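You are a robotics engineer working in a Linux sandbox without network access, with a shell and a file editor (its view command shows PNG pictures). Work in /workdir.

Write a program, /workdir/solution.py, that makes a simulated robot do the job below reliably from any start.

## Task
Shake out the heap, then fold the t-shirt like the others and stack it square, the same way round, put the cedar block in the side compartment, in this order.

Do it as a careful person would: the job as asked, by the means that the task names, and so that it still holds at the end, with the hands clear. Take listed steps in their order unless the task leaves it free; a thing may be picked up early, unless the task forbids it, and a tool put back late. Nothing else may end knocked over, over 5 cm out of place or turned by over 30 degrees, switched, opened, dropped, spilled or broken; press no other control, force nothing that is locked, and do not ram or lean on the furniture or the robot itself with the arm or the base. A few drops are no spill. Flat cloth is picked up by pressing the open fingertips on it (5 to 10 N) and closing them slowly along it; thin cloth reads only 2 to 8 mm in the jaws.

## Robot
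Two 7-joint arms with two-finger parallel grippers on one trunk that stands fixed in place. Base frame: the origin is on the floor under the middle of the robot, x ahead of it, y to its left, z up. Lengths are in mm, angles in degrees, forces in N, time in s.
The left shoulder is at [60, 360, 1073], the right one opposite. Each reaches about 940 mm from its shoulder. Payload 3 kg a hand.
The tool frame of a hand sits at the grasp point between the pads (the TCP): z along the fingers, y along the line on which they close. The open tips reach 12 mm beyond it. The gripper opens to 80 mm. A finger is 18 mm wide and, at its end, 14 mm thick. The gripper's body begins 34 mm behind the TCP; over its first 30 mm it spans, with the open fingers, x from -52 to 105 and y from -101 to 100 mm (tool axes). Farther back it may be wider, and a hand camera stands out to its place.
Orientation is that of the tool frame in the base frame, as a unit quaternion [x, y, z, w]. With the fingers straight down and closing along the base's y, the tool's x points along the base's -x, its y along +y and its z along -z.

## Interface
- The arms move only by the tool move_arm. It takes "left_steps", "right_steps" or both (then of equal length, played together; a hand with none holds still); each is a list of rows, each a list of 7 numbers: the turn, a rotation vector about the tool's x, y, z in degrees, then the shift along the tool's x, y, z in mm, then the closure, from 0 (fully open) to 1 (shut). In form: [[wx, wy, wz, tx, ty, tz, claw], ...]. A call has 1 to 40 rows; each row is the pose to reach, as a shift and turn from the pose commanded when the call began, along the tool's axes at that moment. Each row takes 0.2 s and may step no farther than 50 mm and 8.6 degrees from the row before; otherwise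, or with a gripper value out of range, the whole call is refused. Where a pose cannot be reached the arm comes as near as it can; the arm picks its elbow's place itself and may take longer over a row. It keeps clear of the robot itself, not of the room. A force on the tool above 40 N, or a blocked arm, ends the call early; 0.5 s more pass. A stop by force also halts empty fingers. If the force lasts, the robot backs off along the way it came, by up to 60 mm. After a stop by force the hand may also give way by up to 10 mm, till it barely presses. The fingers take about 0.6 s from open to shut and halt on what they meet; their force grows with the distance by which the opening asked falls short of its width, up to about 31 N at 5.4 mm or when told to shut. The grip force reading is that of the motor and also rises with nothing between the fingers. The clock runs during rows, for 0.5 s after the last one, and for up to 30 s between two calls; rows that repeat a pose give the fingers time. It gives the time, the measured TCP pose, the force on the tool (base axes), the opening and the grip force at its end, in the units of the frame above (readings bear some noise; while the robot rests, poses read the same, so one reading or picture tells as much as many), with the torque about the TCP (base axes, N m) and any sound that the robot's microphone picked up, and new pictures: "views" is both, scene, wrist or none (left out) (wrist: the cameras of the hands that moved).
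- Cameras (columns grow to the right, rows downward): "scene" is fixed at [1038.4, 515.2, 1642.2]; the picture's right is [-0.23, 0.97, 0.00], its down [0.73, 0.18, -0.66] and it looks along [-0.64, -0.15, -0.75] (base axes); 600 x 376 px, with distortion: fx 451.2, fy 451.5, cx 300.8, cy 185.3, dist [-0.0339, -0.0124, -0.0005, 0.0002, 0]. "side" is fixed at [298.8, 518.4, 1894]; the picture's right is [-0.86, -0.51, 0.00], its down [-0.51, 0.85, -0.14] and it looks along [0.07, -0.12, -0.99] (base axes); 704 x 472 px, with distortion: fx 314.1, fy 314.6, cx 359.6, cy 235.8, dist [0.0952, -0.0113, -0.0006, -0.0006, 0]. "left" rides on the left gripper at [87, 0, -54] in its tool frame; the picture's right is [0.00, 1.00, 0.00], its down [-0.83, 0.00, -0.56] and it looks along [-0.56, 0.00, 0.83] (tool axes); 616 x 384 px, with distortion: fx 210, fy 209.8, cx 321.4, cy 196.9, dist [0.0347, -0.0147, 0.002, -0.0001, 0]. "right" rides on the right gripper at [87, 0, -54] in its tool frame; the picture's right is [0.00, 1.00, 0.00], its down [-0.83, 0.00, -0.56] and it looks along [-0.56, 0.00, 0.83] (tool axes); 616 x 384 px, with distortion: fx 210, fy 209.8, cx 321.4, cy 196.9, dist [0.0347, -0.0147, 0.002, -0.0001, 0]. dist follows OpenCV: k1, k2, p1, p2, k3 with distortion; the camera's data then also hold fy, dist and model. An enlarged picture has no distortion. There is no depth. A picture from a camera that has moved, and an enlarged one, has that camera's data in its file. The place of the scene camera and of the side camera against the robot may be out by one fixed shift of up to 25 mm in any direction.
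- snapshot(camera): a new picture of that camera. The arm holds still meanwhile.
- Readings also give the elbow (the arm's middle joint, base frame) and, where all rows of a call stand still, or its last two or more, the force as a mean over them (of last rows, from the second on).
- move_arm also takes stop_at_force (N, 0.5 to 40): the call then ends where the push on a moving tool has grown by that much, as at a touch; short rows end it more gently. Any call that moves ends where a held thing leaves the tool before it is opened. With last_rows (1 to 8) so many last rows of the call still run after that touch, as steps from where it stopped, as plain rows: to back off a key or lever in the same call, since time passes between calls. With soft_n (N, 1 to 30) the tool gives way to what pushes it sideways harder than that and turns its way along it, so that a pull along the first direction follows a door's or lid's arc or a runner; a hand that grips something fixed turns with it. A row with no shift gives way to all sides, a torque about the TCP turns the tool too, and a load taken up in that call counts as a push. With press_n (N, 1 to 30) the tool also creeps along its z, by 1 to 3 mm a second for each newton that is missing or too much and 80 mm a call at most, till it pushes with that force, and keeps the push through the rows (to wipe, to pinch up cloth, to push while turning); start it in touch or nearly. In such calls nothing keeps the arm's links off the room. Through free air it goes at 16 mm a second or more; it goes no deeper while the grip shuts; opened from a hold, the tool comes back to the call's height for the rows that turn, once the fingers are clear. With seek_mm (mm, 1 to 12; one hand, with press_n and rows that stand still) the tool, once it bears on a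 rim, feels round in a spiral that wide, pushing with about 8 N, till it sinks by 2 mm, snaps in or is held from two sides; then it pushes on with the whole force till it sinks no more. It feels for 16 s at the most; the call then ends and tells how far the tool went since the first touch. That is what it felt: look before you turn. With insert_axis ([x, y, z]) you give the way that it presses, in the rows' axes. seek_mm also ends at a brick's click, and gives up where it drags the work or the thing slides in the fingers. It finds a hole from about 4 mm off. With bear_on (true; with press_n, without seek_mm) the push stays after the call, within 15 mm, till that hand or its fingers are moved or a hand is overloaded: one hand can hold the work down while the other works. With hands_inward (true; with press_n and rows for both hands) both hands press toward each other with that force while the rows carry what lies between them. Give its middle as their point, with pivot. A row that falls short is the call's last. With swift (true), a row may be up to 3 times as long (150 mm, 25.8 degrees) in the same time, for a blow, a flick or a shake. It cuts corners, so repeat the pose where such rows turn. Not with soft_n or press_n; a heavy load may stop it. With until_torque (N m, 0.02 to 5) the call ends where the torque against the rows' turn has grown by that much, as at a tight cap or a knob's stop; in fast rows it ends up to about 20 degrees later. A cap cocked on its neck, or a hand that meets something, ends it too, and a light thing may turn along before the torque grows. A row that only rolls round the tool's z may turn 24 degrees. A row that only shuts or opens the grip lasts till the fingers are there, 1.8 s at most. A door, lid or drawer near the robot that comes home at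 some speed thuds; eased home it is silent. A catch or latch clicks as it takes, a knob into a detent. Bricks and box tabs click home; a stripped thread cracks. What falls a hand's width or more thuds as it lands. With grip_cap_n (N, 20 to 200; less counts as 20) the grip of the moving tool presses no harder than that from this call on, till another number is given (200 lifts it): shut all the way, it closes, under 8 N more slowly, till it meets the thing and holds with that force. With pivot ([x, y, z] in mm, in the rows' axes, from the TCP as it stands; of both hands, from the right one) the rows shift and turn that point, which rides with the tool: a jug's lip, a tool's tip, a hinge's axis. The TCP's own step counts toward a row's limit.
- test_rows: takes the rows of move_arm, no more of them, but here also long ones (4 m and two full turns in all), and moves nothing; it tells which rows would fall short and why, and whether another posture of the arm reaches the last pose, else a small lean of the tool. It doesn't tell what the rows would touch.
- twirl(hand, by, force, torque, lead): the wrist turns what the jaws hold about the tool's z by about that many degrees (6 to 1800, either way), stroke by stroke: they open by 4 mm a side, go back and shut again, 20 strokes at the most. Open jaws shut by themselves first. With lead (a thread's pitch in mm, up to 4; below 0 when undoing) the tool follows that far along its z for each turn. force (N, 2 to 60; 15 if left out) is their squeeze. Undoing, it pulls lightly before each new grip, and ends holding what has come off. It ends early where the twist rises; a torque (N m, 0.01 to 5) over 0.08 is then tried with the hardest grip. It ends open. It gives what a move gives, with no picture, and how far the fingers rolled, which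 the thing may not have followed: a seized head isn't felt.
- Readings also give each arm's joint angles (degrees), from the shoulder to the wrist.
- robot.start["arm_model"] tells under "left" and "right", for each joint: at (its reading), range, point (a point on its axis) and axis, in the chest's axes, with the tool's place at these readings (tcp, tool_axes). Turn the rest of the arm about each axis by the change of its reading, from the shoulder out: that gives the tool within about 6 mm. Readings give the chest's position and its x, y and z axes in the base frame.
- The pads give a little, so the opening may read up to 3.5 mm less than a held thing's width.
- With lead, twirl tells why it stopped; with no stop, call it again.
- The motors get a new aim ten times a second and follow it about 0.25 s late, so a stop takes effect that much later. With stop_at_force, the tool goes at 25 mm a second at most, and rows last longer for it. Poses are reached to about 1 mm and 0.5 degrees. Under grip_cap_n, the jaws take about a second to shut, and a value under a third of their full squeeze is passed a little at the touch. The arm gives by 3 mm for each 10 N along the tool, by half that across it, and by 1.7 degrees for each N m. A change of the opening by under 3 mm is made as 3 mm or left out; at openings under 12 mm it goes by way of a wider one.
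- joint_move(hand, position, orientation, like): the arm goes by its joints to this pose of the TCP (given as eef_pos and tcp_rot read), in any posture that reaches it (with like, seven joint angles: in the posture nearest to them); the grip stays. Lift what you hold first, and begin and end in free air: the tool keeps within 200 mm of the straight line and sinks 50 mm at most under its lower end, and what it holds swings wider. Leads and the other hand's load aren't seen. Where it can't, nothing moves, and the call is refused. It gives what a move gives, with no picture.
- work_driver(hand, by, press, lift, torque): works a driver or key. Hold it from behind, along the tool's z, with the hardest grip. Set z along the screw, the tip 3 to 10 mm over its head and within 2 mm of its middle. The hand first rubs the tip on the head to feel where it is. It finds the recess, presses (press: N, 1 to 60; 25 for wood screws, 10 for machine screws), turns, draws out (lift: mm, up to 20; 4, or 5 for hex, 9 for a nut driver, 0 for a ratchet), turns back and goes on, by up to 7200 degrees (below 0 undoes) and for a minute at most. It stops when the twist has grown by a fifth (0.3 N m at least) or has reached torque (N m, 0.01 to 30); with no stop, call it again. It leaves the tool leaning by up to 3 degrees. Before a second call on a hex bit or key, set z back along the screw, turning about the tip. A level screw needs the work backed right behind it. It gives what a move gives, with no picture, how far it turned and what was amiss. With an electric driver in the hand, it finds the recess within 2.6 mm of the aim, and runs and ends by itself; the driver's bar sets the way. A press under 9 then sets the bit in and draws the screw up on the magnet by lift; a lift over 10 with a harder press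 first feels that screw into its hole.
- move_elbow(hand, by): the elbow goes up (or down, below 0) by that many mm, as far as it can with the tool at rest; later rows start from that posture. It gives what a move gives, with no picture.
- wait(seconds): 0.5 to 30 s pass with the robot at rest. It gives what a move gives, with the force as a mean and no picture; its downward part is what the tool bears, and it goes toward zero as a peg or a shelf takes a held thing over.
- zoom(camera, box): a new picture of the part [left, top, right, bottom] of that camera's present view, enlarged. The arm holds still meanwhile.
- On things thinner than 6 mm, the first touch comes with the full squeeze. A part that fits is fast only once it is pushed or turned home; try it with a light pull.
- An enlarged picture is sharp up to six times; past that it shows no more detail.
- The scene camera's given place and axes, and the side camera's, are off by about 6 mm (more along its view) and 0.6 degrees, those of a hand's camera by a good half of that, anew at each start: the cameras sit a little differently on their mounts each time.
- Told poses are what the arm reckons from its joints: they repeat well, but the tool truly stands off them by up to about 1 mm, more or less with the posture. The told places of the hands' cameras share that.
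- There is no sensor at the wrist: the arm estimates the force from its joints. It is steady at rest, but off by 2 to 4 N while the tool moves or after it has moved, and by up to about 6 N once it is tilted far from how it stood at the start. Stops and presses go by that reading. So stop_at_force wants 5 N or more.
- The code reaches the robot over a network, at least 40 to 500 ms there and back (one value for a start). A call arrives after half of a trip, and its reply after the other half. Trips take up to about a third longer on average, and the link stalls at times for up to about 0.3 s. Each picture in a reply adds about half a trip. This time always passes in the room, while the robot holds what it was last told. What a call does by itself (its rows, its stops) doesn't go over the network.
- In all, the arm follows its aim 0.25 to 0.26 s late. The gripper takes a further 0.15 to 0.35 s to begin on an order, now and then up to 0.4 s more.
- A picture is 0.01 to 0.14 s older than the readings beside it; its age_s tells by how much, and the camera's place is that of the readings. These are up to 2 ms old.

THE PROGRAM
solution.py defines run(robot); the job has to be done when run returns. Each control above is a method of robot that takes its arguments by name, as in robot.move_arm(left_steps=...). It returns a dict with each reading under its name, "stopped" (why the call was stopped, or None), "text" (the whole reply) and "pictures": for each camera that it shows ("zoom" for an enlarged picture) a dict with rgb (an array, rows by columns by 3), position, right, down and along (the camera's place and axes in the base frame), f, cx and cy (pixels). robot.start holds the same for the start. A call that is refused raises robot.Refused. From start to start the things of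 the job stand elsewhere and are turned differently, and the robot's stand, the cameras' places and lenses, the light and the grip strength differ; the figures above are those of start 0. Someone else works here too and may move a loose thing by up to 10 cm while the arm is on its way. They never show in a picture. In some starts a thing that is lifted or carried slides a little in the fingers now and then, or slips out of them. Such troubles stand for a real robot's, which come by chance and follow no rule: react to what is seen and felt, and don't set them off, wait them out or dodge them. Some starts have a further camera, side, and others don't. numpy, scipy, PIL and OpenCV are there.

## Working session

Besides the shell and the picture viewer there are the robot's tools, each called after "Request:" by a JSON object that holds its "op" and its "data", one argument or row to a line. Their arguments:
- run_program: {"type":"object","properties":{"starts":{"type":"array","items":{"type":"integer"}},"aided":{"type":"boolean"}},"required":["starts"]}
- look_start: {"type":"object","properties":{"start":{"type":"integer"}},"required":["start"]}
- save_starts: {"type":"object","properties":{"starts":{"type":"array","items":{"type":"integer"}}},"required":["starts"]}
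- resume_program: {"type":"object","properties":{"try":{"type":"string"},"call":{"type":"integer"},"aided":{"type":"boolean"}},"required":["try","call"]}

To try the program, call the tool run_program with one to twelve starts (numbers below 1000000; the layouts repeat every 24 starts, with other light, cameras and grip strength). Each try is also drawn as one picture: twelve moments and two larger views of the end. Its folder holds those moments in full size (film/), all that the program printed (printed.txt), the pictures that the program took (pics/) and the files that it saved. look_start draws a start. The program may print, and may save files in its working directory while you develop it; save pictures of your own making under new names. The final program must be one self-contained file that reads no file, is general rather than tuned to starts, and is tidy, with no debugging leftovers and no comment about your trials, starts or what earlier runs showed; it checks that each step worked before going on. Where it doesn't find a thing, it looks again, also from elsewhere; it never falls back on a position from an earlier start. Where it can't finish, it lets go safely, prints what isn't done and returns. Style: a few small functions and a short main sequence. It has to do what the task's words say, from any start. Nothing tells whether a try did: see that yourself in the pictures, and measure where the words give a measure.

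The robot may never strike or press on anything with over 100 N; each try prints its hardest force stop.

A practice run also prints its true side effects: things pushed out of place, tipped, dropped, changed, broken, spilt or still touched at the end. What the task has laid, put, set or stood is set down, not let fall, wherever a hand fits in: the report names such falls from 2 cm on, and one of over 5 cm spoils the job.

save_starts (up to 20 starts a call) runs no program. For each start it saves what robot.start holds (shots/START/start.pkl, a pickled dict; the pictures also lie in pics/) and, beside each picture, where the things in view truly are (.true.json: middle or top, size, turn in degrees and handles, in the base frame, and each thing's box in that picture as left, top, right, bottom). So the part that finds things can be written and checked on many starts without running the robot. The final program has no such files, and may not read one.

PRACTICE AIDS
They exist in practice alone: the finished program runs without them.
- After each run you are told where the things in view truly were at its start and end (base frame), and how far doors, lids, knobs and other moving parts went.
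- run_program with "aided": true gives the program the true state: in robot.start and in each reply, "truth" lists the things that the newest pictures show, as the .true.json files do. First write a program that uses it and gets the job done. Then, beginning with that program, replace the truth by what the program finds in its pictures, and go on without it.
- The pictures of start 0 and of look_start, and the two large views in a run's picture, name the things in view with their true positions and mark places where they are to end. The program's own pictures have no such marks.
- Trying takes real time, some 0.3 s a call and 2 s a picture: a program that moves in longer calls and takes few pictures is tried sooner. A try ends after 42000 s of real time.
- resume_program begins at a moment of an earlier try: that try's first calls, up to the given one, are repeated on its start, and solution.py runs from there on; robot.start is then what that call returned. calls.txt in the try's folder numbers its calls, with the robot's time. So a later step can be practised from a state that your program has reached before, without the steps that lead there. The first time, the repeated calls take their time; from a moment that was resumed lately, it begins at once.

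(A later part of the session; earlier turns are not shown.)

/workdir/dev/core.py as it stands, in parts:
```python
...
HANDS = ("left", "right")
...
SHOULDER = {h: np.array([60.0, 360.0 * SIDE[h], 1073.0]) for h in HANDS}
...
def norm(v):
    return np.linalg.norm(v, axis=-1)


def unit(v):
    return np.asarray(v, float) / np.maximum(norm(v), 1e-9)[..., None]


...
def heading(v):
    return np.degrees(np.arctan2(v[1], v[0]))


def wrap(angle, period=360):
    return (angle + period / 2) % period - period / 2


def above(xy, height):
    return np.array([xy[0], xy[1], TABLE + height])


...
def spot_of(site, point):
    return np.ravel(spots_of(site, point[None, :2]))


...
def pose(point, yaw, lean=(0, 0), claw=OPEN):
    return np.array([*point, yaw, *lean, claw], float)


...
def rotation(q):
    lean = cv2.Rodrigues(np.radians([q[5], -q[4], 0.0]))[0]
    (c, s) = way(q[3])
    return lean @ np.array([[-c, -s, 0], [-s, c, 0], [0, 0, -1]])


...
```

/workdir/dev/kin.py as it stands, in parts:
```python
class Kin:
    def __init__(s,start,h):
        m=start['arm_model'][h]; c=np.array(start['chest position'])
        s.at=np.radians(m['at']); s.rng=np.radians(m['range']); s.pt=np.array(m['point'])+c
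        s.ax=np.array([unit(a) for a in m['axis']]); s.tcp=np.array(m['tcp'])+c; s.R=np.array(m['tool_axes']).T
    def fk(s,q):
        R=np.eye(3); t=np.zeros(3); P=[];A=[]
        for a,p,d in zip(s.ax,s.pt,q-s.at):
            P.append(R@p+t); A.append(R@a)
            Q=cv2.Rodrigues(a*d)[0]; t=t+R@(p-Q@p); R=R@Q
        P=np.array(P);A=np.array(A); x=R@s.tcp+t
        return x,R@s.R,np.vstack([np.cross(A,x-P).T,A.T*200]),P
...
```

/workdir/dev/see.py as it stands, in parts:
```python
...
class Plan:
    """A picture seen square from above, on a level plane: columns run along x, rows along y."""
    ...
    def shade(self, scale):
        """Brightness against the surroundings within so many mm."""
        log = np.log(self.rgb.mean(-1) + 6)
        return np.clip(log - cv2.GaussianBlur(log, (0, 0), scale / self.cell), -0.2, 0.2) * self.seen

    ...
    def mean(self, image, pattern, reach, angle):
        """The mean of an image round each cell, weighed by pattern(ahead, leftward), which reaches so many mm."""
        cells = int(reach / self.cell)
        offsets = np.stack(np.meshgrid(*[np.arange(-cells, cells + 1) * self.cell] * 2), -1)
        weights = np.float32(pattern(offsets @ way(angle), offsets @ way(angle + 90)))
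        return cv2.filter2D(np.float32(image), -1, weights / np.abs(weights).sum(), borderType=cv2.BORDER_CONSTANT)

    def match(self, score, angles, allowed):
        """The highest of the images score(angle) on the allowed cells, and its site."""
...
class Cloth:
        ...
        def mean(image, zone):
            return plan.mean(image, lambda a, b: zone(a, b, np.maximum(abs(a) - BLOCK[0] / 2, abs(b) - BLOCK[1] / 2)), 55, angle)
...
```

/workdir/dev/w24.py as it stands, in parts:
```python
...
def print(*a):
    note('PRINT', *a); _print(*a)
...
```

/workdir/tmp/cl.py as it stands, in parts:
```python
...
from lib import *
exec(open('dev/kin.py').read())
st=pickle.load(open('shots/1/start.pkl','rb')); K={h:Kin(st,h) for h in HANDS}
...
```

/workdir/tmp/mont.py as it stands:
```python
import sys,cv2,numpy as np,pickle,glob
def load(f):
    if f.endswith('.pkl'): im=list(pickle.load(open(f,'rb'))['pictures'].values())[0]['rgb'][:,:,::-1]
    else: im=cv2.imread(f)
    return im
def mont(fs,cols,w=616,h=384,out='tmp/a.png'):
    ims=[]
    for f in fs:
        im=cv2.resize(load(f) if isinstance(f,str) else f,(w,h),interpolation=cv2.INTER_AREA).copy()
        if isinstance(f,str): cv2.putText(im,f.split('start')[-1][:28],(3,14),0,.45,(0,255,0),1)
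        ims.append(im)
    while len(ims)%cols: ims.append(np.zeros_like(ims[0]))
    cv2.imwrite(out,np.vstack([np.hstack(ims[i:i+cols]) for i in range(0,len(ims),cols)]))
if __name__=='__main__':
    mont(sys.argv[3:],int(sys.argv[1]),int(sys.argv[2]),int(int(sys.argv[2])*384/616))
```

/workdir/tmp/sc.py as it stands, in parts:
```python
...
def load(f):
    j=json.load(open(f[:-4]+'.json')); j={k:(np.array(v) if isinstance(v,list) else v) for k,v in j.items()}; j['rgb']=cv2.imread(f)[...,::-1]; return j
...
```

View /workdir/tmp/a.png

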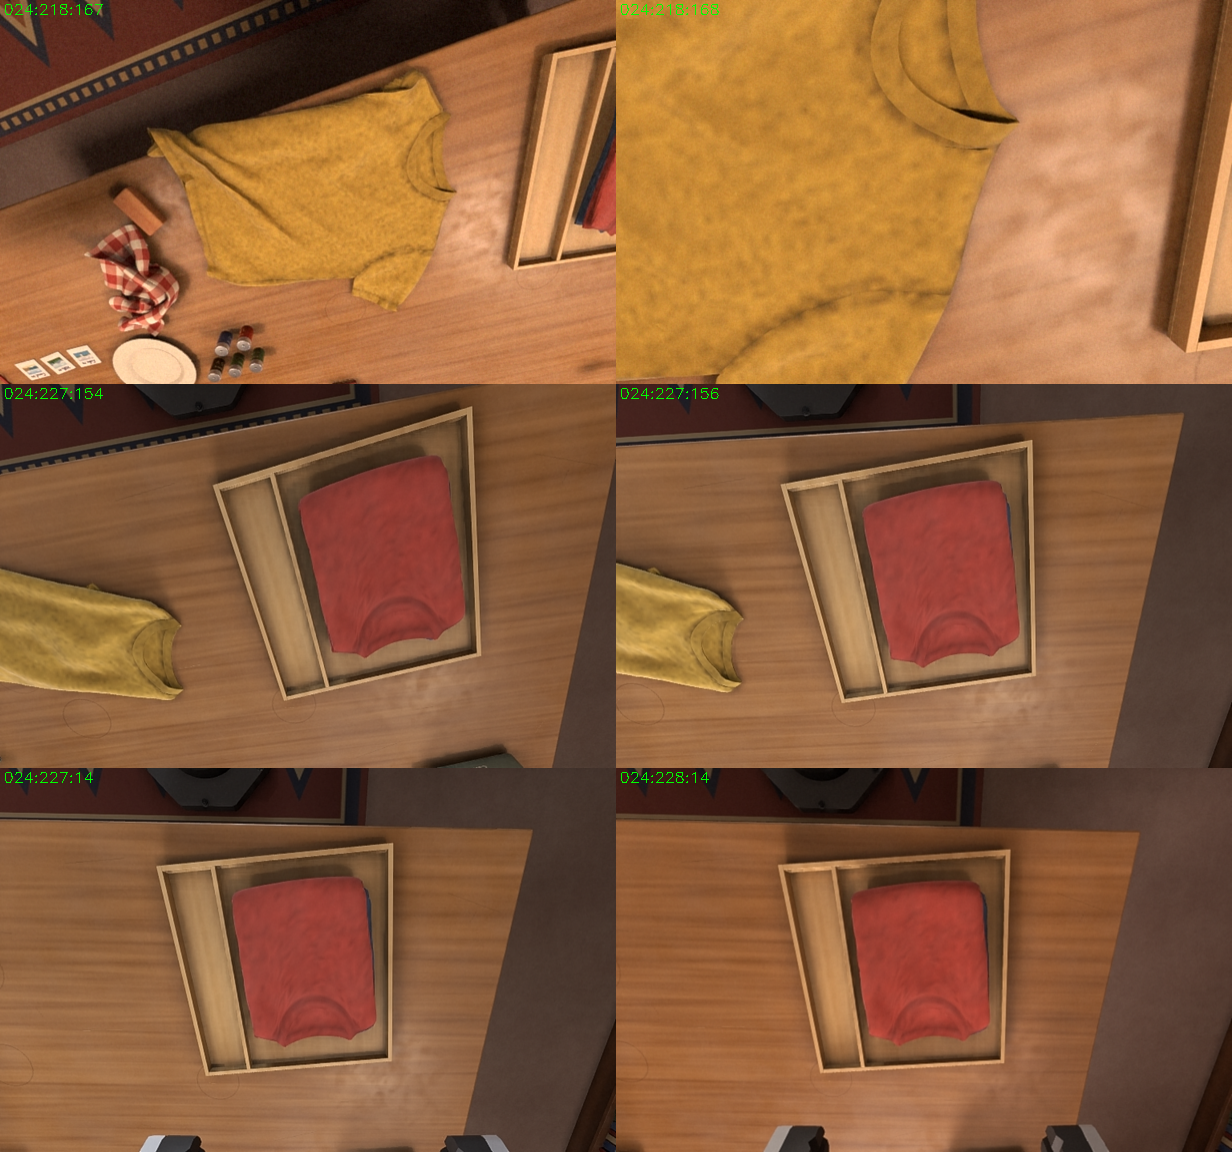

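```bash
cd /workdir && cat > tmp/ty.py <<'E'
from lib import *
for run in sys.argv[1:]:
  for d in sorted(glob.glob(f'runs/{run}_start*')):
    f=glob.glob(f'{d}/01[2-6]_*z.pkl')[0]
    R=pickle.load(open(f,'rb')); pic=list(R['pictures'].values())[0]
    t=next(t for t in R['truth'] if t['name']=='linen tray'); c=np.array(t['centre'])
    out=[]
    for dz in range(-24,25,4):
        plan=Plan(pic,above(c,22+dz),260); image=plan.shade(12)
        s,site=plan.match(lambda a: plan.mean(image,tray_pattern,230,a),t['yaw']+np.arange(-1,1.1,.5),norm(plan.xy-c[:2])<25)
        out.append((s,dz,site))
    s,dz,site=max(out,key=lambda o:o[0])
    print(d[5:], 'best dz',dz,'score %.3f'%s,'at0 %.3f'%out[6][0],'err',np.round(site[:2]-c[:2]),'err0',np.round(out[6][2][:2]-c[:2]),'camz',round(pic['position'][2]),'f',pic['f'])
E
python3 tmp/ty.py 023 024 2>&1 | tail -30
```

```text
023_start192 best dz 4 score 0.122 at0 0.122 err [4. 2.] err0 [4. 0.] camz 1222 f 272.6
023_start193 best dz 8 score 0.143 at0 0.072 err [-2.  0.] err0 [ 0. -2.] camz 1219 f 285.3
023_start194 best dz 0 score 0.127 at0 0.127 err [0. 4.] err0 [0. 4.] camz 1220 f 320.1
023_start195 best dz 4 score 0.132 at0 0.115 err [0. 0.] err0 [2. 0.] camz 1220 f 272.2
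023_start196 best dz 0 score 0.130 at0 0.130 err [4. 2.] err0 [4. 2.] camz 1220 f 304.0
023_start197 best dz 8 score 0.133 at0 0.071 err [-4.  2.] err0 [0. 2.] camz 1220 f 310.0
023_start200 best dz 0 score 0.120 at0 0.120 err [-2.  4.] err0 [-2.  4.] camz 1217 f 320.2
023_start203 best dz 4 score 0.146 at0 0.121 err [-4.  4.] err0 [-4.  2.] camz 1219 f 282.3
023_start204 best dz 0 score 0.144 at0 0.144 err [0. 0.] err0 [0. 0.] camz 1219 f 283.1
023_start205 best dz -4 score 0.140 at0 0.125 err [0. 6.] err0 [0. 6.] camz 1220 f 336.2
023_start206 best dz 0 score 0.133 at0 0.133 err [-2. -6.] err0 [-2. -6.] camz 1220 f 288.1
023_start207 best dz 4 score 0.139 at0 0.136 err [8. 6.] err0 [8. 4.] camz 1220 f 293.7
024_start216 best dz -4 score 0.136 at0 0.120 err [-2.  0.] err0 [-2.  0.] camz 1216 f 276.3
024_start217 best dz 0 score 0.139 at0 0.139 err [ 2. -6.] err0 [ 2. -6.] camz 1220 f 284.2
024_start218 best dz 4 score 0.129 at0 0.109 err [-2. -4.] err0 [ 0. -4.] camz 1219 f 317.6
024_start219 best dz 0 score 0.135 at0 0.135 err [-2.  0.] err0 [-2.  0.] camz 1220 f 269.3
024_start220 best dz 0 score 0.135 at0 0.135 err [-4. -4.] err0 [-4. -4.] camz 1219 f 301.8
024_start221 best dz 4 score 0.126 at0 0.121 err [-2. -4.] err0 [ 0. -4.] camz 1218 f 304.1
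024_start224 best dz 8 score 0.122 at0 0.077 err [-2.  2.] err0 [2. 2.] camz 1221 f 324.0
024_start227 best dz 12 score 0.142 at0 0.039 err [0. 0.] err0 [ 4. 20.] camz 1219 f 282.3
024_start228 best dz 4 score 0.146 at0 0.135 err [6. 0.] err0 [6. 0.] camz 1219 f 283.1
024_start230 best dz 4 score 0.135 at0 0.126 err [-4.  2.] err0 [-4.  2.] camz 1220 f 289.5
024_start231 best dz -4 score 0.133 at0 0.116 err [2. 0.] err0 [2. 0.] camz 1219 f 295.0
024_start239 best dz 4 score 0.133 at0 0.109 err [-6.  0.] err0 [-4.  0.] camz 1219 f 313.8
```

```bash
cd /workdir && cat > tmp/k1.py <<'E'
from lib import *
exec(open('dev/kin.py').read())
st=pickle.load(open('shots/3/start.pkl','rb')); K={h:Kin(st,h) for h in HANDS}
print(st['arm_model']['left']['range'])
def pts(h,j):
    x,R,J,P=K[h].fk(np.radians(j)); return x,R,P
def chain(h,j):
    x,R,P=pts(h,j); return np.array([SHOULDER[h]-(0,0,333),SHOULDER[h],P[3],P[5],P[6],x-100*R[:,2],x])
def segd(a,b):
    A=np.linspace(a[:-1],a[1:],30).swapaxes(0,1); B=np.linspace(b[:-1],b[1:],30).swapaxes(0,1)
    return norm(A[:,None,:,None]-B[None,:,None,:]).min((2,3))
for L,R in (([-49,-5,-5,161,11,34,-164],[61,78,34,46,-54,24,21]),([-48,-24,-8,156,3,58,-158],[60,76,34,49,-54,23,23]),([-53,-11,17,130,14,68,-143],[57,66,15,47,-26,1,0]),([-60,-1,-8,144,0,38,41],[76,49,-12,74,33,41,-51])):
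    a,b=chain('left',L),chain('right',R); print(np.int32(a).tolist()); print(np.int32(b).tolist()); print(np.int32(segd(a,b)))
E
python3 tmp/k1.py 2>&1 | tail -40; grep -h "^site" runs/023_start195/log.txt runs/023_start192/log.txt runs/024_start216/log.txt runs/024_start219/log.txt | cut -c1-200 | awk 'length>95'; cat tmp/ps.py
```

```text
[[-164.0, 164.0], [-99.0, 99.0], [-164.0, 164.0], [6.0, 174.0], [-164.0, 164.0], [-33.0, 179.0], [-209.0, 119.0]]
[[60, 360, 740], [60, 360, 1073], [89, 405, 1394], [228, 591, 1077], [266, 647, 956], [266, 647, 956], [266, 627, 858]]
[[60, -360, 740], [60, -360, 1073], [176, -54, 1071], [241, 316, 962], [237, 452, 935], [237, 452, 935], [251, 516, 860]]
[[ 720  430  187  180  199  199]
 [ 720  430  216  215  242  242]
 [ 831  564  296  199  199  199]
 [ 966  648  298  186  186  163]
 [1028  717  331  198  198  163]
 [1008  716  326  189  189  111]]
[[60, 360, 740], [60, 360, 1073], [15, 327, 1394], [217, 600, 1198], [263, 651, 1077], [263, 651, 1077], [262, 630, 979]]
[[60, -360, 740], [60, -360, 1073], [181, -57, 1083], [243, 313, 969], [236, 449, 943], [236, 449, 943], [249, 514, 868]]
[[ 720  434  189  180  197  197]
 [ 716  433  215  212  236  236]
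 [ 760  522  360  296  296  296]
 [ 981  668  353  243  243  241]
 [1031  713  355  243  243  241]
 [1011  700  318  186  186  161]]
[[60, 360, 740], [60, 360, 1073], [89, 359, 1398], [387, 586, 1281], [453, 622, 1164], [453, 622, 1164], [453, 601, 1066]]
[[60, -360, 740], [60, -360, 1073], [216, -79, 1128], [376, 273, 1061], [408, 402, 1100], [408, 402, 1100], [442, 488, 1061]]
[[ 720  469  323  327  352  352]
 [ 720  464  322  327  347  347]
 [ 789  530  361  256  256  245]
 [1022  703  369  232  232  169]
 [1062  741  372  233  233  169]
 [1039  723  337  207  207  114]]
[[60, 360, 740], [60, 360, 1073], [87, 431, 1390], [199, 706, 1133], [232, 786, 1024], [232, 786, 1024], [231, 784, 924]]
[[60, -360, 740], [60, -360, 1073], [146, -81, 1219], [304, 252, 1085], [356, 355, 1008], [356, 355, 1008], [349, 395, 917]]
[[ 720  473  267  267  296  291]
 [ 720  470  267  267  303  303]
 [ 853  544  392  386  386  386]
 [1077  794  468  404  404  402]
 [1159  893  542  448  448  422]
 [1157  893  542  448  448  406]]
site [627.7 135.2  43.4 332.8 523.7 -99.1] [  5 -14  70 119 209 230  46 190 123   0  33 136 220 264 137  33  -4  11  -4  25]
site [ 658.6  110.1   44.9  379.8  496.1 -101.7] [  3 -20  36  86 262 231  22 206 120  22  14   8   4 254 144  22  35  25  10  39]
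site [662.9 154.8  28.2 374.1 492.  -99.6] [  4 -10  23  57 279 223  26 108 143  16 153 248 204 202 135  28  35  22  17  40]
site [ 626.3  156.8   44.   339.9  531.  -100.3] [  3 -11  22 116 197 228  28 179 123   3 134 222 231 249 154  28   0  26  -3  26]
import sys,os; sys.path[:0]=['/workdir','/workdir/tmp']
from pm import *
import __main__
ims=[]
for spec in sys.argv[1:]:
    b=bench_of(spec); im=np.ascontiguousarray(b.rgb[::-1,::-1,::-1].swapaxes(0,1)); im=cv2.resize(im,None,fx=2,fy=2)
    px=lambda q:np.int32(((b.plan.xy[-1,-1]-np.array(q)[...,:2])/2)[...,::-1])
    for f,lv,col in((b.inland,0,(255,255,255)),(b.clear,0,(0,0,255))):
        m=cv2.resize(np.uint8(f>lv)[::-1,::-1].T.copy(),None,fx=2,fy=2); cv2.drawContours(im,cv2.findContours(m,cv2.RETR_LIST,cv2.CHAIN_APPROX_NONE)[0],-1,col,1)
    print(spec,'home',b.home,'pile',b.pile(b.home)); S.note=lambda *a:print('   ',*a)
    def box(s,a,c,col): cv2.polylines(im,[px(places(s,[(a[0],c[0]),(a[0],c[1]),(a[1],c[1]),(a[1],c[0])]))],True,col,1); cv2.circle(im,px(s),3,col,-1); cv2.line(im,px(s),px(place(s,80)),col,1)
    strip=plan_strip(b); tray=best_sites(lambda t:tray_margins(b,t,strip))[0]
    box(strip,*STRIP_AREA,(0,255,255)); box(tray,*TRAY_AREA,(0,255,0)); box(b.pile(tray),(-114,114),(-94,94),(255,0,255))
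    print('    strip',np.int32(strip),'pile',np.int32(b.pile(tray)))
    for h in HANDS: cv2.circle(im,px(SHOULDER[h]),6,(255,0,0),-1); cv2.circle(im,px(SHOULDER[h]),450,(255,0,0),1)
    im=im[60:600,100:900].copy(); cv2.putText(im,spec,(5,15),0,.6,(0,255,0),2); ims.append(im)
while len(ims)%2: ims.append(0*ims[0])
cv2.imwrite('/workdir/tmp/a.png',np.vstack([np.hstack(ims[i:i+2]) for i in range(0,len(ims),2)]))
```

```bash
cd /workdir && awk '/^strip/{f=1} f{print}' runs/023_start195/log.txt | grep -v "zoom\|None" | cut -c1-250 | head -60; sed -n 100,112p runs/024_start219/log.txt | cut -c1-330
```

```text
strip [593.5 114.   40.6] neck [226.   -0.7] -6 [[0, 0, 0, -83, -81, -78, -72], [0, 0, 0, 83, 77, 77, 80]]
  #83 t=200.2 (4879) 6 R[ 674 -400 1181] F[-2  1  0] o79.8 j[  8  26 -16  65   5 108  -7] 
  #84 t=203.3 (4888) joint_move L[ 106  960 1145] F[-2 -1  1] o80.0 j[-84  24  -2  72   1 105   0] 
tray 0.132 [101.5 897.9 320. ]
site [ 342.5  530.2 -102.6] [ -1  39 141 223 263 171  22  -3  30  -1  21]
  #86 t=206.1 (4899) 1 L[ 106  960 1146] F[-2 -1  1] o80.0 j[-84  24  -2  72   1 105   0] 
tray 0.133 [101.5 897.9 320. ]
  #88 t=208.3 (4907) 5 L[214 805 911] F[-1  0  0] o40.0 j[-72   2   3 145 -23  31   0] 
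  #89 t=209.7 (4911) 4 L[214 803 826] F[0 0 1] o40.0 j[-74  15   2 144 -34  20  10] 
  #90 t=211.3 (4917) 2 L[214 804 800] F[ 0 -1  0] o40.0 j[-72  19   0 142 -38  18  14] 
  #91 t=212.6 (4921) 1 L[214 804 801] F[0 0 1] o8.2 j[-73  19   0 142 -37  18  13] 
  #92 t=216.8 (4942) 18 L[311 392 802] F[-2 16 28] o8.5 j[-27   2  24 168 -33  34  17] 
  #93 t=218.9 (4951) 1 L[310 392 802] F[0 0 0] o24.0 j[-27   2  24 168 -31  34  15] 
  #94 t=220.9 (4957) 4 L[324 372 921] F[ 1 -2  1] o79.8 j[-16 -25  24 166  -6  58  -4] 
  #95 t=221.8 (4959) 1 L[325 381 928] F[ 0 -1  0] o79.8 j[-16 -26  22 166  -6  59  -6] 
  #96 t=224.2 (4966) 5 L[ 442  594 1138] F[-2  0  0] o79.8 j[-34   0   3 106   0 104   0] 
tray 0.139 [ 340.7  538.1 -101.6]
  #98 t=228.2 (4978) joint_move L[538 183 936] F[ 0 -1  1] o79.8 j[-42   4  61 143  10  24 -42] 
  #99 t=229.5 (4982) 1 L[538 185 936] F[-1 -1  0] o67.8 j[-42   3  62 143  11  23 -42] 
  #100 t=232.2 (4990) joint_move R[649  44 936] F[-1  1  1] o79.8 j[  0  47  43  82 -18  63 -87] 
  #101 t=233.5 (4994) 1 R[649  44 936] F[-2  1  0] o67.8 j[  0  47  43  83 -18  62 -87] 
  #102 t=235.4 (5007) 6 L[556 159 810] F[-1 -1  2] o67.8 j[-12  28  28 136 -25   9 -16] R[629  68 811] F[-2  1  1] o67.8 j[  5  57  38  84 -22  50 -84] 
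  #103 t=245.6 (5285) 12 L[560 156 798] F[ 0 -2  8] o2.2 j[ -9  30  25 135 -26   8 -14] R[629  72 798] F[-2  2  8] o1.9 j[  6  58  37  83 -23  49 -84] 
  #104 t=248.3 (5368) 1 L[560 156 799] F[-2 -1  0] o77.3 j[-10  30  26 135 -26   8 -14] R[628  71 799] F[-3  1  2] o77.3 j[  6  58  37  84 -23  49 -84] 
  #105 t=249.2 (5390) 1 L[557 159 805] F[-2 -1  0] o77.4 j[-12  29  27 136 -25   8 -15] R[628  69 804] F[-2  2  0] o77.4 j[  6  58  37  83 -22  51 -85] 
  #106 t=252.8 (5497) 13 L[557 153 799] F[-3 -2  3] o11.5 j[ -9  30  26 135 -26   8 -14] R[628  73 798] F[-3  1  2] o8.3 j[  6  58  37  83 -22  49 -85] stopped in row 11 (left hand): the held thing left the tool; the commanded pose is now the measure
  #107 t=254.2 (5539) 1 L[555 151 798] F[-5 -4  3] o4.8 j[ -9  30  26 135 -26   8 -14] R[628  73 798] F[-2  2  1] o0.0 j[  6  58  37  84 -23  49 -85] 
  #108 t=255.8 (5593) 1 R[628  73 798] F[-3  1  2] o79.4 j[  6  58  37  83 -23  49 -85] 
AGAIN the fingers caught no cloth ['    ~~~~~^^^^^^^^^^^^^^^^^^^^^^^^^^^^^^^^^^^^^^^^^^^^^^^^^^^^^^^^^^^^^^^^^^^^^^^^^^^^^^^^^^^^^^^^^^^^^^^^^^^^^^^^^^^^^^^^^^', '                                     ^^^^^^^^^^^^^^^^^^^^^^^^^^^^^^^^^^^^^^^^^^^^^^^^^^
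PRINT Beginning the shirt again: the fingers caught no cloth.
  #109 t=257.7 (5657) 1 L[555 151 799] F[-1 -2  2] o23.7 j[ -9  29  26 135 -26   8 -14] 
  #110 t=259.6 (5725) 4 L[550 162 926] F[-2 -2  0] o80.0 j[-35  10  55 140  -2  23 -31] 
  #111 t=260.9 (5766) 3 R[628  73 897] F[-1  3  0] o79.5 j[  3  49  41  85 -19  57 -84] 
  #112 t=263.6 (5816) joint_move R[ 677 -399 1183] F[ 0  1 -1] o79.5 j[ -2  26  -2  63   0 108  -4] 
  #113 t=266.3 (5825) joint_move L[ 438  600 1137] F[-2 -1 -1] o80.0 j[-44   0  12 106   0 104   0] 
tray 0.138 [ 342.7  538.1 -101.6]
  #115 t=268.7 (5835) 5 L[314 396 911] F[-1 -1  0] o40.0 j[-25 -28  30 169  -4  54  -9] 
  #116 t=270.1 (5840) 4 L[314 394 826] F[0 0 0] o40.0 j[-35  -6  35 169 -22  36   7] 
  #117 t=271.7 (5845) 2 L[313 395 801] F[ 0 -1  1] o40.0 j[-38   2  34 167 -34  34  17] 
  #118 t=272.9 (5851) 1 L[313 395 801] F[-1  0  3] o8.3 j[-38   2  34 167 -33  33  15] 
  #119 t=277.0 (5875) 17 L[213 804 805] F[-1 -2 -3] o7.8 j[-77  18   4 142 -41  18  16] 
  #120 t=278.3 (5880) 1 L[214 804 806] F[ 0 -1  1] o23.8 j[-76  18   3 142 -42  18  17] 
  #121 t=280.2 (5887) 4 L[221 798 934] F[-1 -1  0] o79.5 j[-77  -2  10 145 -20  34  -2] 
  #122 t=281.9 (5892) 5 L[ 105  957 1147] F[-3 -2  1] o79.5 j[-88  23   3  73  -1 104   1] 
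tray 0.131 [101.3 899.8 319.9]
  #124 t=286.1 (5907) joint_move L[ 767  216 1068] F[ 0 -1  1] o79.5 j[11 37  2 65 -1 82  1] 
tip left [745.  199.3] 32 [0.]
  #126 t=287.9 (5914) 2 L[744 199 934] F[-1 -1  1] o39.5 j[11 35  2 88 -1 57  1] 
  #127 t=289.7 (5936) 6 L[746 200 804] F[ 0 -1  2] o39.5 j[12 47  2 88 -2 44  1] 
  #128 t=293.3 (6063) 8 L[748 199 798] F[-2 -2  8] o3.7 j[12 48  2 87 -2 44  1] 
site [586.6 233.9 -45.8] [161  22  14   7  49  20 305]
run-up 0 0 0
  #129 t=297.1 (6159) 13 L[ 745  198 1346] F[ 0 -2  0] o3.5 j[11 22  3 54 -2 83  0] 
  #130 t=300.0 (6222) 8 L[ 746  198 1346] F[-1 -1  1] o3.5 j[11 22  4 53 -2 83  0] 
  #131 t=302.2 (6273) 8 L[ 586  233 1249] F[-1 -1  0] o3.5 j[10 -5  4 99  0 83  0] 
  #132 t=307.0 (6404) 20 L[830 -18 811] F[-2 -2  4] o3.5 j[23 71  5 52 -7 34 16] 
  #133 t=308.2 (6462) 1 L[829 -18 810] F[ 0 -2  1] o23.5 j[23 71  5 52 -7 34 16] 
  #134 t=310.2 (6522) 4 L[813  -9 936] F[-2 -2  1] o79.8 j[22 52  6 67 -6 38 16] 
  #135 t=314.7 (6536) joint_move L[  18 1002 1142] F[-2 -2  0] o79.8 j[-90  31  -5  62   2 104  -1] 
  #136 t=316.6 (6541) 6 R[ 635  115 1074] F[-2  0  1] o79.5 j[ 31  40  14  60 -10  80   4] 
  #66 zoom left [[232, 436, 736], [505, 420, 791], [573, 750, 786], [246, 692, 781]] [322 811 782] 0.84 803.0
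band [ 41   8  -5 -11  -7  -4   0  28  39  32  31  13   0  -5  -5  -3]
neck [317.5 824.   95.7] [497.5 422. ] 142 [-206.2    0.8] [41.2]
  #67 t=181.4 (4261) joint_move L[238 788 934] F[ 1 -1  1] o80.0 j[-60  -2  -7 144   0  38  42] 
  #68 t=182.9 (4265) 1 L[238 788 934] F[ 1 -1  1] o40.0 j[-60  -2  -7 144   0  38  41] 
  #69 t=185.8 (4272) joint_move R[361 394 923] F[ 0 -1  1] o80.0 j[ 76  49 -13  73  33  42 -52] 
  #70 t=187.3 (4275) 1 R[361 394 923] F[-1  0 -1] o58.0 j[ 76  49 -13  74  33  41 -52] 
  #71 t=188.7 (4278) 6 L[238 789 930] F[ 1  1 -2] o40.0 j[-60  -1  -8 144   0  38  41] R[362 395 920] F[0 3 0] o58.0 j[ 76  49 -12  74  33  41 -51] stopped in row 2 (left hand): the arm was blocked (arm near the other arm); the commanded pose is now the meas
  #73 t=193.1 (4290) joint_move R[362 395 920] F[ 0  1 -1] o58.0 j[ 27  72  66  70 -61  51 -10] 
  #74 t=195.1 (4306) 6 L[238 788 804] F[0 1 1] o40.0 j[-60  18  -6 144   6  19  37] R[353 446 805] F[ 0 -1  1] o58.0 j[ 47  88  61  40 -58  50 -20] 
  #75 t=205.1 (4628) 10 L[238 789 795] F[2 0 8] o4.8 j[-60  20  -6 143   7  17  36] R[352 453 797] F[ 0 -1  8] o3.2 j[ 53  92  61  28 -55  52 -24] 
  #76 move_arm None [[335, 437, 1057], [372, 441, 1070], [319, 674, 908], [229, 749, 1056]] [ 238  787 1129] 0.17 1217.0
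  #76 t=208.1 (4717) 10 L[ 239  785 1216] F[ 2  0 -1] o3.2 j[-57 -20  -8 119  -3  78  44] R[ 353  459 1215] F[0 0 0] o3.0 j[ 42  55  62  50 -59  50  -9] 
```

```bash
cd /workdir && cat > tmp/h6.py <<'E'
import sys,re,glob,pickle,numpy as np
exec(open('/workdir/dev/core.py').read()); exec(open('/workdir/dev/kin.py').read())
st=pickle.load(open('/workdir/shots/3/start.pkl','rb')); K={h[0].upper():Kin(st,h) for h in HANDS}
def yaw_of(h,j):
    axes=K[h].fk(np.radians(j))[1]; lean=unit(axes[:2,2])*np.degrees(np.arctan2(norm(axes[:2,2]),-axes[2,2]))
    return -heading((rotation(pose((0,0,0),0,lean)).T@axes)[:,0])
def truth(l):
    m=re.search(r'\[\[.*\]\] \[.*?\]',l)
    if m: return np.array(re.findall(r'-?\d+',m[0]),float).reshape(5,3)
def hands(l): return {h:(np.array(p.split(),float),float(o),np.array(j.split(),float)) for h,p,o,j in re.findall(r'([LR])\[(.*?)\].*? o([\d.]+) j\[(.*?)\]',l)}
NM=['H0','H1','S2','S3','N']; out=[]
def nums(x): return np.array(re.findall(r'-?[\d.]+',x.split(']')[0].split('[')[1]),float)
for run in sys.argv[1:]:
  for d in sorted(glob.glob(f'runs/{run}_start*')):
    n=d.split('start')[1]; L=open(d+'/log.txt').read().split('\n')
    for i,l in enumerate(L):
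        if not l.startswith('tip right'): continue
        T0=truth(L[i-1])
        if T0 is None: continue
        j=next((j for j in range(i+1,len(L)) if L[j].startswith(('tip','AGAIN'))),None)
        if j is None or not L[j].startswith('tip left'): continue
        seg=L[i:j]; ks=[k for k,x in enumerate(seg) if x.startswith('site')]
        if not ks: continue
        k=ks[-1]; site=nums(seg[k]); ru=next((x.split()[1:3] for x in seg if x.startswith('run-up')),['',''])
        p,o,jj=[hands(x)['R'] for x in seg[:k] if 'R' in hands(x)][-1]; yaw0=yaw_of('R',jj)
        sts=[(truth(seg[m-1]),hands(x)['R']) for m,x in enumerate(seg) if m>k and 'R' in hands(x) and truth(seg[m-1]) is not None]
        hi=[s for s in sts if s[1][0][2]>1240]
        if len(hi)<2: continue
        T,(p1,_,j1)=hi[1]; dd=norm(T-p1); c=int(np.argmin(dd))
        if c>1 or dd[c]>40: continue
        far=2 if c==0 else 3; yaw1=yaw_of('R',j1)
        T2,(p2,_,j2)=hi[-1]; yaw2=yaw_of('R',j2); yaw3=yaw_of('R',sts[-1][1][2])
        body=heading(T0[[2,3,4]].mean(0)[:2]-p[:2])
        off=(T[far]-T[4])[:2]; off2=(T2[far]-T2[4])[:2]; wing=(T[1-c]-p1)[:2]
        pick=nums(L[j]); T3=truth(L[j-1]); ta=next((x.split()[2] for x in L[j:] if x.startswith('taut')),'')
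        phi=wrap(yaw2-yaw0+body-site[2])
        before=[x for x in L[:i] if x.startswith(('tip','AGAIN'))]
        kind='first' if not before else 'hold' if before[-1].startswith('AGAIN') else before[-1].split()[1]
        a,b=spot_of(site,pick)
        out.append((kind,run,n,f'{kind:5} {run}:{n:>3} {NM[c]} body/jaw {wrap(body-yaw0):5.0f} | sleeve/body {wrap(heading(off)-yaw1+yaw0-body):5.0f} {norm(off):3.0f} dz {p1[2]-T[far][2]:3.0f} wing/body {wrap(heading(wing)-yaw1+yaw0-body):5.0f} {norm(wing):3.0f} | phi {phi:5.0f} {wrap(yaw3-yaw2):4.0f} off/drag {wrap(heading(off2)-site[2]):5.0f} {norm(off2):3.0f} ru {ru[1]:>3} | at {a:4.0f} {b:4.0f} miss {norm(pick-T3[far][:2]):3.0f} taut {ta}'))
for *_,s in sorted(out): print(s)
E
python3 tmp/h6.py 018 019 023 024 2>&1 | tail -90
```

```text
first 018:145 H0 body/jaw   -89 | sleeve/body   143  88 dz 486 wing/body   -79  67 | phi   101   -0 off/drag  -123  99 ru     | at  -43   12 miss  13 taut 510
first 018:146 H0 body/jaw   -86 | sleeve/body   136 115 dz 495 wing/body    99  76 | phi    25   -1 off/drag  -148 124 ru     | at  -47  -25 miss  19 taut 510
first 018:147 H0 body/jaw   -86 | sleeve/body   147  79 dz 485 wing/body  -156  71 | phi    18   -1 off/drag   164  81 ru     | at   17   17 miss  47 taut 494
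first 018:148 H0 body/jaw   -77 | sleeve/body   150 119 dz 470 wing/body   134  69 | phi    27    1 off/drag   174 104 ru     | at   -7   39 miss  13 taut 498
first 018:153 H0 body/jaw  -105 | sleeve/body   153 104 dz 492 wing/body   149  58 | phi    -3    0 off/drag   153 109 ru     | at  -27   82 miss  11 taut 508
first 018:155 H0 body/jaw   -88 | sleeve/body   112  81 dz 496 wing/body  -145  81 | phi    45    1 off/drag   175  79 ru     | at   18   51 miss   4 taut 496
first 018:157 H0 body/jaw  -133 | sleeve/body   135 114 dz 479 wing/body  -149  87 | phi    -3   -0 off/drag   140 108 ru     | at   11   39 miss  10 taut 500
first 018:159 H0 body/jaw   -57 | sleeve/body    61 106 dz 492 wing/body  -104  64 | phi    44   -0 off/drag    75 101 ru     | at   -2   62 miss  54 taut 504
first 018:167 H0 body/jaw   -84 | sleeve/body   149 143 dz 486 wing/body   -57  79 | phi    30    1 off/drag   133 145 ru     | at  -33  128 miss  10 taut 510
first 019:168 H1 body/jaw   116 | sleeve/body   135 100 dz 326 wing/body   144  27 | phi  -142   -1 off/drag   -18  86 ru     | at   59   12 miss 144 taut 453
first 019:169 H0 body/jaw   -79 | sleeve/body   104  95 dz 496 wing/body   154  40 | phi   112   -0 off/drag  -170  91 ru     | at  -54   16 miss  12 taut 509
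first 019:170 H0 body/jaw   -74 | sleeve/body   123 135 dz 488 wing/body   176  42 | phi    37   -1 off/drag   133 128 ru     | at  -37   93 miss  10 taut 509
first 019:171 H0 body/jaw   -90 | sleeve/body    42 130 dz 471 wing/body   135  79 | phi    14   -0 off/drag    64 125 ru     | at   51   82 miss  17 taut 508
first 019:172 H0 body/jaw   -73 | sleeve/body   156 110 dz 491 wing/body  -158  54 | phi    43    1 off/drag  -155  91 ru     | at  -23   34 miss  15 taut 494
first 019:176 H0 body/jaw  -122 | sleeve/body   138 137 dz 532 wing/body   105  90 | phi     2    1 off/drag   136 109 ru     | at  -44   54 miss   5 taut 509
first 019:177 H0 body/jaw  -107 | sleeve/body   174 120 dz 490 wing/body   124  67 | phi    -5   -0 off/drag  -131  90 ru     | at  -30  -24 miss  11 taut 509
first 019:178 H0 body/jaw   -65 | sleeve/body    49  90 dz 490 wing/body  -119  50 | phi    41    1 off/drag    61  90 ru     | at    9   51 miss  49 taut 480
first 019:179 H0 body/jaw   -59 | sleeve/body    64  53 dz 481 wing/body  -131  58 | phi    75   -0 off/drag   136  64 ru     | at  -28   29 miss  15 taut 507
first 019:181 H0 body/jaw  -128 | sleeve/body   129 124 dz 496 wing/body   128  61 | phi    -1   -0 off/drag   139 121 ru     | at    3   73 miss   7 taut 486
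first 019:183 H0 body/jaw   -69 | sleeve/body    88 124 dz 502 wing/body   167  87 | phi    31    1 off/drag   116 121 ru     | at   -5   83 miss  14 taut 414
first 023:193 H0 body/jaw   -81 | sleeve/body   121  73 dz 481 wing/body    97  98 | phi   110    1 off/drag  -151  77 ru 150 | at  -35  -27 miss  16 taut 510
first 023:194 H0 body/jaw   -83 | sleeve/body   125  66 dz 484 wing/body   165  57 | phi    29    1 off/drag   171  62 ru 150 | at  -14   -3 miss  12 taut 508
first 023:195 H0 body/jaw   -74 | sleeve/body    33 150 dz 467 wing/body  -129  41 | phi    30   -1 off/drag    62 150 ru 150 | at   85   62 miss  65 taut 508
first 023:196 H0 body/jaw   -74 | sleeve/body   149  84 dz 493 wing/body    96  97 | phi    43    0 off/drag   120  74 ru 100 | at  -14   69 miss  13 taut 509
first 023:197 H0 body/jaw  -102 | sleeve/body    75  91 dz 490 wing/body   109  63 | phi    -2    1 off/drag    89  81 ru 150 | at    5   -1 miss  19 taut 498
first 023:200 H0 body/jaw  -126 | sleeve/body   113 124 dz 478 wing/body   115  40 | phi     0    2 off/drag   138 126 ru 100 | at   20   61 miss  11 taut 509
first 023:203 H0 body/jaw   -53 | sleeve/body   137  83 dz 492 wing/body   -78  60 | phi    66   -2 off/drag  -151 114 ru 150 | at  -16   20 miss   9 taut 508
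first 023:205 H0 body/jaw  -127 | sleeve/body    96 143 dz 494 wing/body   134  52 | phi    -0   -0 off/drag   134 141 ru 150 | at    9   30 miss  15 taut 509
first 023:206 H0 body/jaw   -91 | sleeve/body  -159 121 dz 504 wing/body   165  50 | phi    30   -0 off/drag  -178 160 ru  50 | at  -55  -47 miss  20 taut 510
first 023:207 H0 body/jaw   -54 | sleeve/body    99 117 dz 469 wing/body   169  41 | phi    52   -1 off/drag   143 113 ru 150 | at    6   57 miss  11 taut 509
first 024:217 H0 body/jaw   -87 | sleeve/body   130  80 dz 427 wing/body  -148  45 | phi    65    0 off/drag   178  90 ru  50 | at   52   43 miss  22 taut 467
first 024:218 H0 body/jaw   -85 | sleeve/body    54 108 dz 477 wing/body  -101  52 | phi    59    0 off/drag   119  99 ru  50 | at    8   64 miss  10 taut 510
first 024:219 H0 body/jaw   -69 | sleeve/body   116 130 dz 471 wing/body  -116  43 | phi    62   -0 off/drag   165 150 ru 100 | at  -17   79 miss  13 taut 509
first 024:220 H0 body/jaw   -69 | sleeve/body    73  64 dz 486 wing/body  -155  61 | phi    64   -0 off/drag   119  65 ru 100 | at    9   30 miss  41 taut 507
first 024:221 H0 body/jaw   -83 | sleeve/body   119 108 dz 496 wing/body   112  65 | phi    65   -2 off/drag   175 115 ru  50 | at  -30    5 miss  16 taut 509
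first 024:224 H0 body/jaw  -127 | sleeve/body   121 123 dz 484 wing/body   147  57 | phi    60   -0 off/drag  -161 133 ru 150 | at   -9   14 miss  18 taut 509
first 024:227 H0 body/jaw   -44 | sleeve/body    35 113 dz 489 wing/body   173  59 | phi    63   -0 off/drag   125  98 ru 150 | at   -4  103 miss  16 taut 510
first 024:228 H0 body/jaw   -54 | sleeve/body    90 127 dz 483 wing/body  -164  48 | phi    67   -1 off/drag   161 148 ru 150 | at  -54   30 miss  23 taut 509
first 024:230 H0 body/jaw   -89 | sleeve/body    95 107 dz 501 wing/body  -103  82 | phi    57   -0 off/drag   125 111 ru 100 | at  -15  102 miss   8 taut 509
first 024:231 H0 body/jaw   -58 | sleeve/body   159 137 dz 489 wing/body   149  68 | phi    67    1 off/drag  -136 138 ru  50 | at  -11  -54 miss  18 taut 509
first 024:239 H0 body/jaw   -81 | sleeve/body   132  96 dz 489 wing/body   143  58 | phi    65   -1 off/drag   169  75 ru 100 | at  -43   -2 miss  10 taut 509
hold  018:148 H0 body/jaw    37 | sleeve/body    73 138 dz 440 wing/body  -110  74 | phi   142    0 off/drag  -157 131 ru     | at    0   -6 miss  14 taut 492
hold  018:153 H1 body/jaw    13 | sleeve/body  -151 102 dz 375 wing/body   -92  35 | phi   114    0 off/drag   -42 109 ru     | at   27   73 miss 137 taut 474
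hold  024:217 H0 body/jaw    11 | sleeve/body   155  98 dz 489 wing/body   164  48 | phi    10   -2 off/drag  -171 125 ru  50 | at   11  -55 miss  19 taut 505
left  018:148 H0 body/jaw    36 | sleeve/body   140 147 dz 470 wing/body   157  65 | phi   142   -1 off/drag   -69 150 ru     | at   -2   -4 miss  60 taut 493
left  018:153 H1 body/jaw     6 | sleeve/body   -99  82 dz 344 wing/body   154  23 | phi   107    1 off/drag     6  85 ru     | at   68   28 miss 132 taut 428
left  018:159 H0 body/jaw    -6 | sleeve/body    85  40 dz 397 wing/body  -156  28 | phi    95   -1 off/drag   179  37 ru     | at   52    9 miss  52 taut 433
left  018:167 H0 body/jaw    48 | sleeve/body   -75  87 dz 484 wing/body   175  33 | phi   164   -0 off/drag    89  96 ru     | at  -27   83 miss  11 taut 509
left  019:169 H0 body/jaw   -34 | sleeve/body  -111  50 dz 486 wing/body    92  75 | phi   156   -0 off/drag    54  47 ru     | at  -25   62 miss  64 taut 400
left  019:169 H0 body/jaw   -52 | sleeve/body    65  80 dz 503 wing/body  -160  51 | phi   139   -1 off/drag  -125  80 ru     | at  -59  -71 miss  14 taut 509
left  019:169 H0 body/jaw   -70 | sleeve/body  -146  65 dz 474 wing/body  -180  50 | phi   121    0 off/drag   -30  71 ru     | at  -15  -37 miss  16 taut 412
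left  019:170 H1 body/jaw     4 | sleeve/body   -84 124 dz 478 wing/body   135  58 | phi   114   -1 off/drag     1 128 ru     | at  -11    1 miss  70 taut 501
left  019:170 H1 body/jaw    -8 | sleeve/body   -67 113 dz 349 wing/body  -105  56 | phi   103   -1 off/drag    41 122 ru     | at  104   69 miss  95 taut 387
left  019:170 H1 body/jaw    11 | sleeve/body  -140 144 dz 464 wing/body   179  47 | phi   121    1 off/drag   -18 153 ru     | at   29   76 miss  86 taut 480
left  019:171 H0 body/jaw   -77 | sleeve/body    44 121 dz 479 wing/body    97  87 | phi    27   -1 off/drag    85 122 ru     | at   17   30 miss  74 taut 500
left  019:172 H0 body/jaw   -98 | sleeve/body   174 135 dz 495 wing/body  -142  59 | phi    16    2 off/drag   169 138 ru     | at  -33   20 miss  13 taut 500
left  019:172 H0 body/jaw  -113 | sleeve/body   -50  68 dz 498 wing/body    69  59 | phi     3    0 off/drag   -40  72 ru     | at  -26  -21 miss  38 taut 429
left  019:173 H0 body/jaw   -17 | sleeve/body   162  40 dz 493 wing/body    77  48 | phi    84   -0 off/drag  -110  43 ru     | at  -21   18 miss  46 taut 504
left  019:173 H1 body/jaw   -21 | sleeve/body   -48 159 dz 493 wing/body   159  66 | phi    79    1 off/drag    26 165 ru     | at  -37   10 miss 119 taut 493
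left  019:176 H1 body/jaw    19 | sleeve/body   157  77 dz 492 wing/body    82  65 | phi   144    0 off/drag   -62  80 ru     | at  -51  -18 miss  58 taut 467
left  019:177 H1 body/jaw    -3 | sleeve/body   -56 127 dz 468 wing/body  -142  28 | phi    99    0 off/drag    45 134 ru     | at   29   62 miss  39 taut 483
left  019:177 H1 body/jaw   -15 | sleeve/body  -147  59 dz 448 wing/body   105  68 | phi    86    1 off/drag   -60  61 ru     | at   43   70 miss 101 taut 476
left  019:178 H0 body/jaw  -110 | sleeve/body    69  52 dz 493 wing/body  -140  53 | phi    -3   -0 off/drag    46  46 ru     | at   -9   24 miss  69 taut 456
left  019:178 H0 body/jaw  -116 | sleeve/body  -142 115 dz 470 wing/body  -167  50 | phi    -9    0 off/drag  -144 111 ru     | at   11   -8 miss  14 taut 508
left  019:183 H0 body/jaw   -92 | sleeve/body   156  65 dz 489 wing/body    53 126 | phi     8    1 off/drag   167  62 ru     | at  -38   -6 miss  13 taut 509
left  023:193 H0 body/jaw    -9 | sleeve/body  -109  77 dz 484 wing/body   137  54 | phi  -177   -1 off/drag    58  67 ru 150 | at  -41   35 miss  71 taut 510
left  023:194 H0 body/jaw    42 | sleeve/body   -40  24 dz 479 wing/body   -43  83 | phi   153    1 off/drag   116  29 ru 150 | at  -16   41 miss  97 taut 502
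left  023:195 H0 body/jaw   -79 | sleeve/body  -136  73 dz 502 wing/body  -105  79 | phi    24    0 off/drag  -117  80 ru 150 | at   15    0 miss  17 taut 508
left  023:196 H0 body/jaw    44 | sleeve/body    86 105 dz 468 wing/body  -165  48 | phi   161    0 off/drag   -93 103 ru 100 | at    2   28 miss  66 taut 505
left  023:197 H0 body/jaw    38 | sleeve/body   -31 115 dz 451 wing/body  -164  48 | phi   139    1 off/drag    94 115 ru 150 | at   23   61 miss  57 taut 469
left  023:203 H0 body/jaw  -126 | sleeve/body   -16 108 dz 493 wing/body   -79  95 | phi    -8    1 off/drag   -21 150 ru 150 | at  -14    2 miss 175 taut 485
left  023:205 H0 body/jaw  -116 | sleeve/body   -27  67 dz 464 wing/body   149  59 | phi    11    1 off/drag   -13  64 ru 150 | at   61  -21 miss  48 taut 
left  023:205 H0 body/jaw  -135 | sleeve/body   -98  96 dz 456 wing/body   -46  97 | phi    -7   -1 off/drag  -105  78 ru 150 | at   20  -47 miss  41 taut 483
left  023:206 H1 body/jaw    39 | sleeve/body   -78 166 dz 484 wing/body  -170  77 | phi   160    0 off/drag    81 175 ru  50 | at   14  106 miss  28 taut 508
left  023:207 H0 body/jaw     8 | sleeve/body    92  21 dz 496 wing/body    38  77 | phi   114   -1 off/drag  -152  30 ru 150 | at  -18   30 miss  21 taut 509
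left  024:218 H0 body/jaw    61 | sleeve/body   -77 127 dz 473 wing/body   114  57 | phi    87  -26 off/drag   -72 116 ru  50 | at   31  -13 miss  13 taut 507
left  024:218 H0 body/jaw    64 | sleeve/body   -99  29 dz 471 wing/body  -107 111 | phi    89  -25 off/drag    -0  30 ru  50 | at   39   -6 miss  15 taut 505
left  024:218 H1 body/jaw    78 | sleeve/body    66 153 dz 486 wing/body   146  55 | phi   104  -27 off/drag   175 160 ru  50 | at  -34   30 miss  17 taut 509
left  024:220 H0 body/jaw    57 | sleeve/body   157 107 dz 501 wing/body    97  56 | phi    89  -28 off/drag   -95 107 ru 100 | at  -48   24 miss  36 taut 508
left  024:224 H0 body/jaw  -118 | sleeve/body    33 118 dz 439 wing/body   118  54 | phi    68    1 off/drag    92 123 ru 150 | at   89   13 miss 108 taut 425
left  024:227 H0 body/jaw  -140 | sleeve/body   -61  60 dz 494 wing/body   151  40 | phi    62    1 off/drag   -15  60 ru 150 | at   18   37 miss  99 taut 480
left  024:228 H0 body/jaw  -116 | sleeve/body  -159  76 dz 489 wing/body  -167  46 | phi    58   -1 off/drag   -97  84 ru 150 | at   -8  -46 miss  23 taut 494
left  024:230 H0 body/jaw    60 | sleeve/body   -67  52 dz 488 wing/body   163  44 | phi   101  -30 off/drag    63  40 ru 100 | at    2   72 miss  77 taut 489
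left  024:231 H0 body/jaw     8 | sleeve/body   -53  84 dz 504 wing/body   173  64 | phi    63   -8 off/drag    62  71 ru  50 | at  -16   94 miss  53 taut 504
left  024:239 H0 body/jaw    62 | sleeve/body   -82  71 dz 483 wing/body   142  20 | phi    80  -27 off/drag     8  83 ru 100 | at   35   35 miss  16 taut 508
right 019:176 H0 body/jaw  -107 | sleeve/body    55 103 dz 380 wing/body   148  38 | phi    18    0 off/drag    62 102 ru     | at   66   -2 miss 121 taut 422
right 019:179 H0 body/jaw   -69 | sleeve/body  -124  47 dz 512 wing/body  -175  95 | phi    63    1 off/drag   -89  53 ru     | at   -9   25 miss  15 taut 509
right 023:204 H1 body/jaw  -122 | sleeve/body   -47 175 dz 473 wing/body   160  58 | phi    -3    1 off/drag   -37 165 ru 150 | at   33   33 miss 164 taut 485
right 024:227 H0 body/jaw   -42 | sleeve/body    75  63 dz 469 wing/body   -94  60 | phi    72   -0 off/drag   157  74 ru 150 | at   30   38 miss  16 taut 505
right 024:228 H1 body/jaw   -63 | sleeve/body   -65 159 dz 470 wing/body   160  91 | phi    68    0 off/drag    10 155 ru 150 | at   57  125 miss 173 taut 443
```

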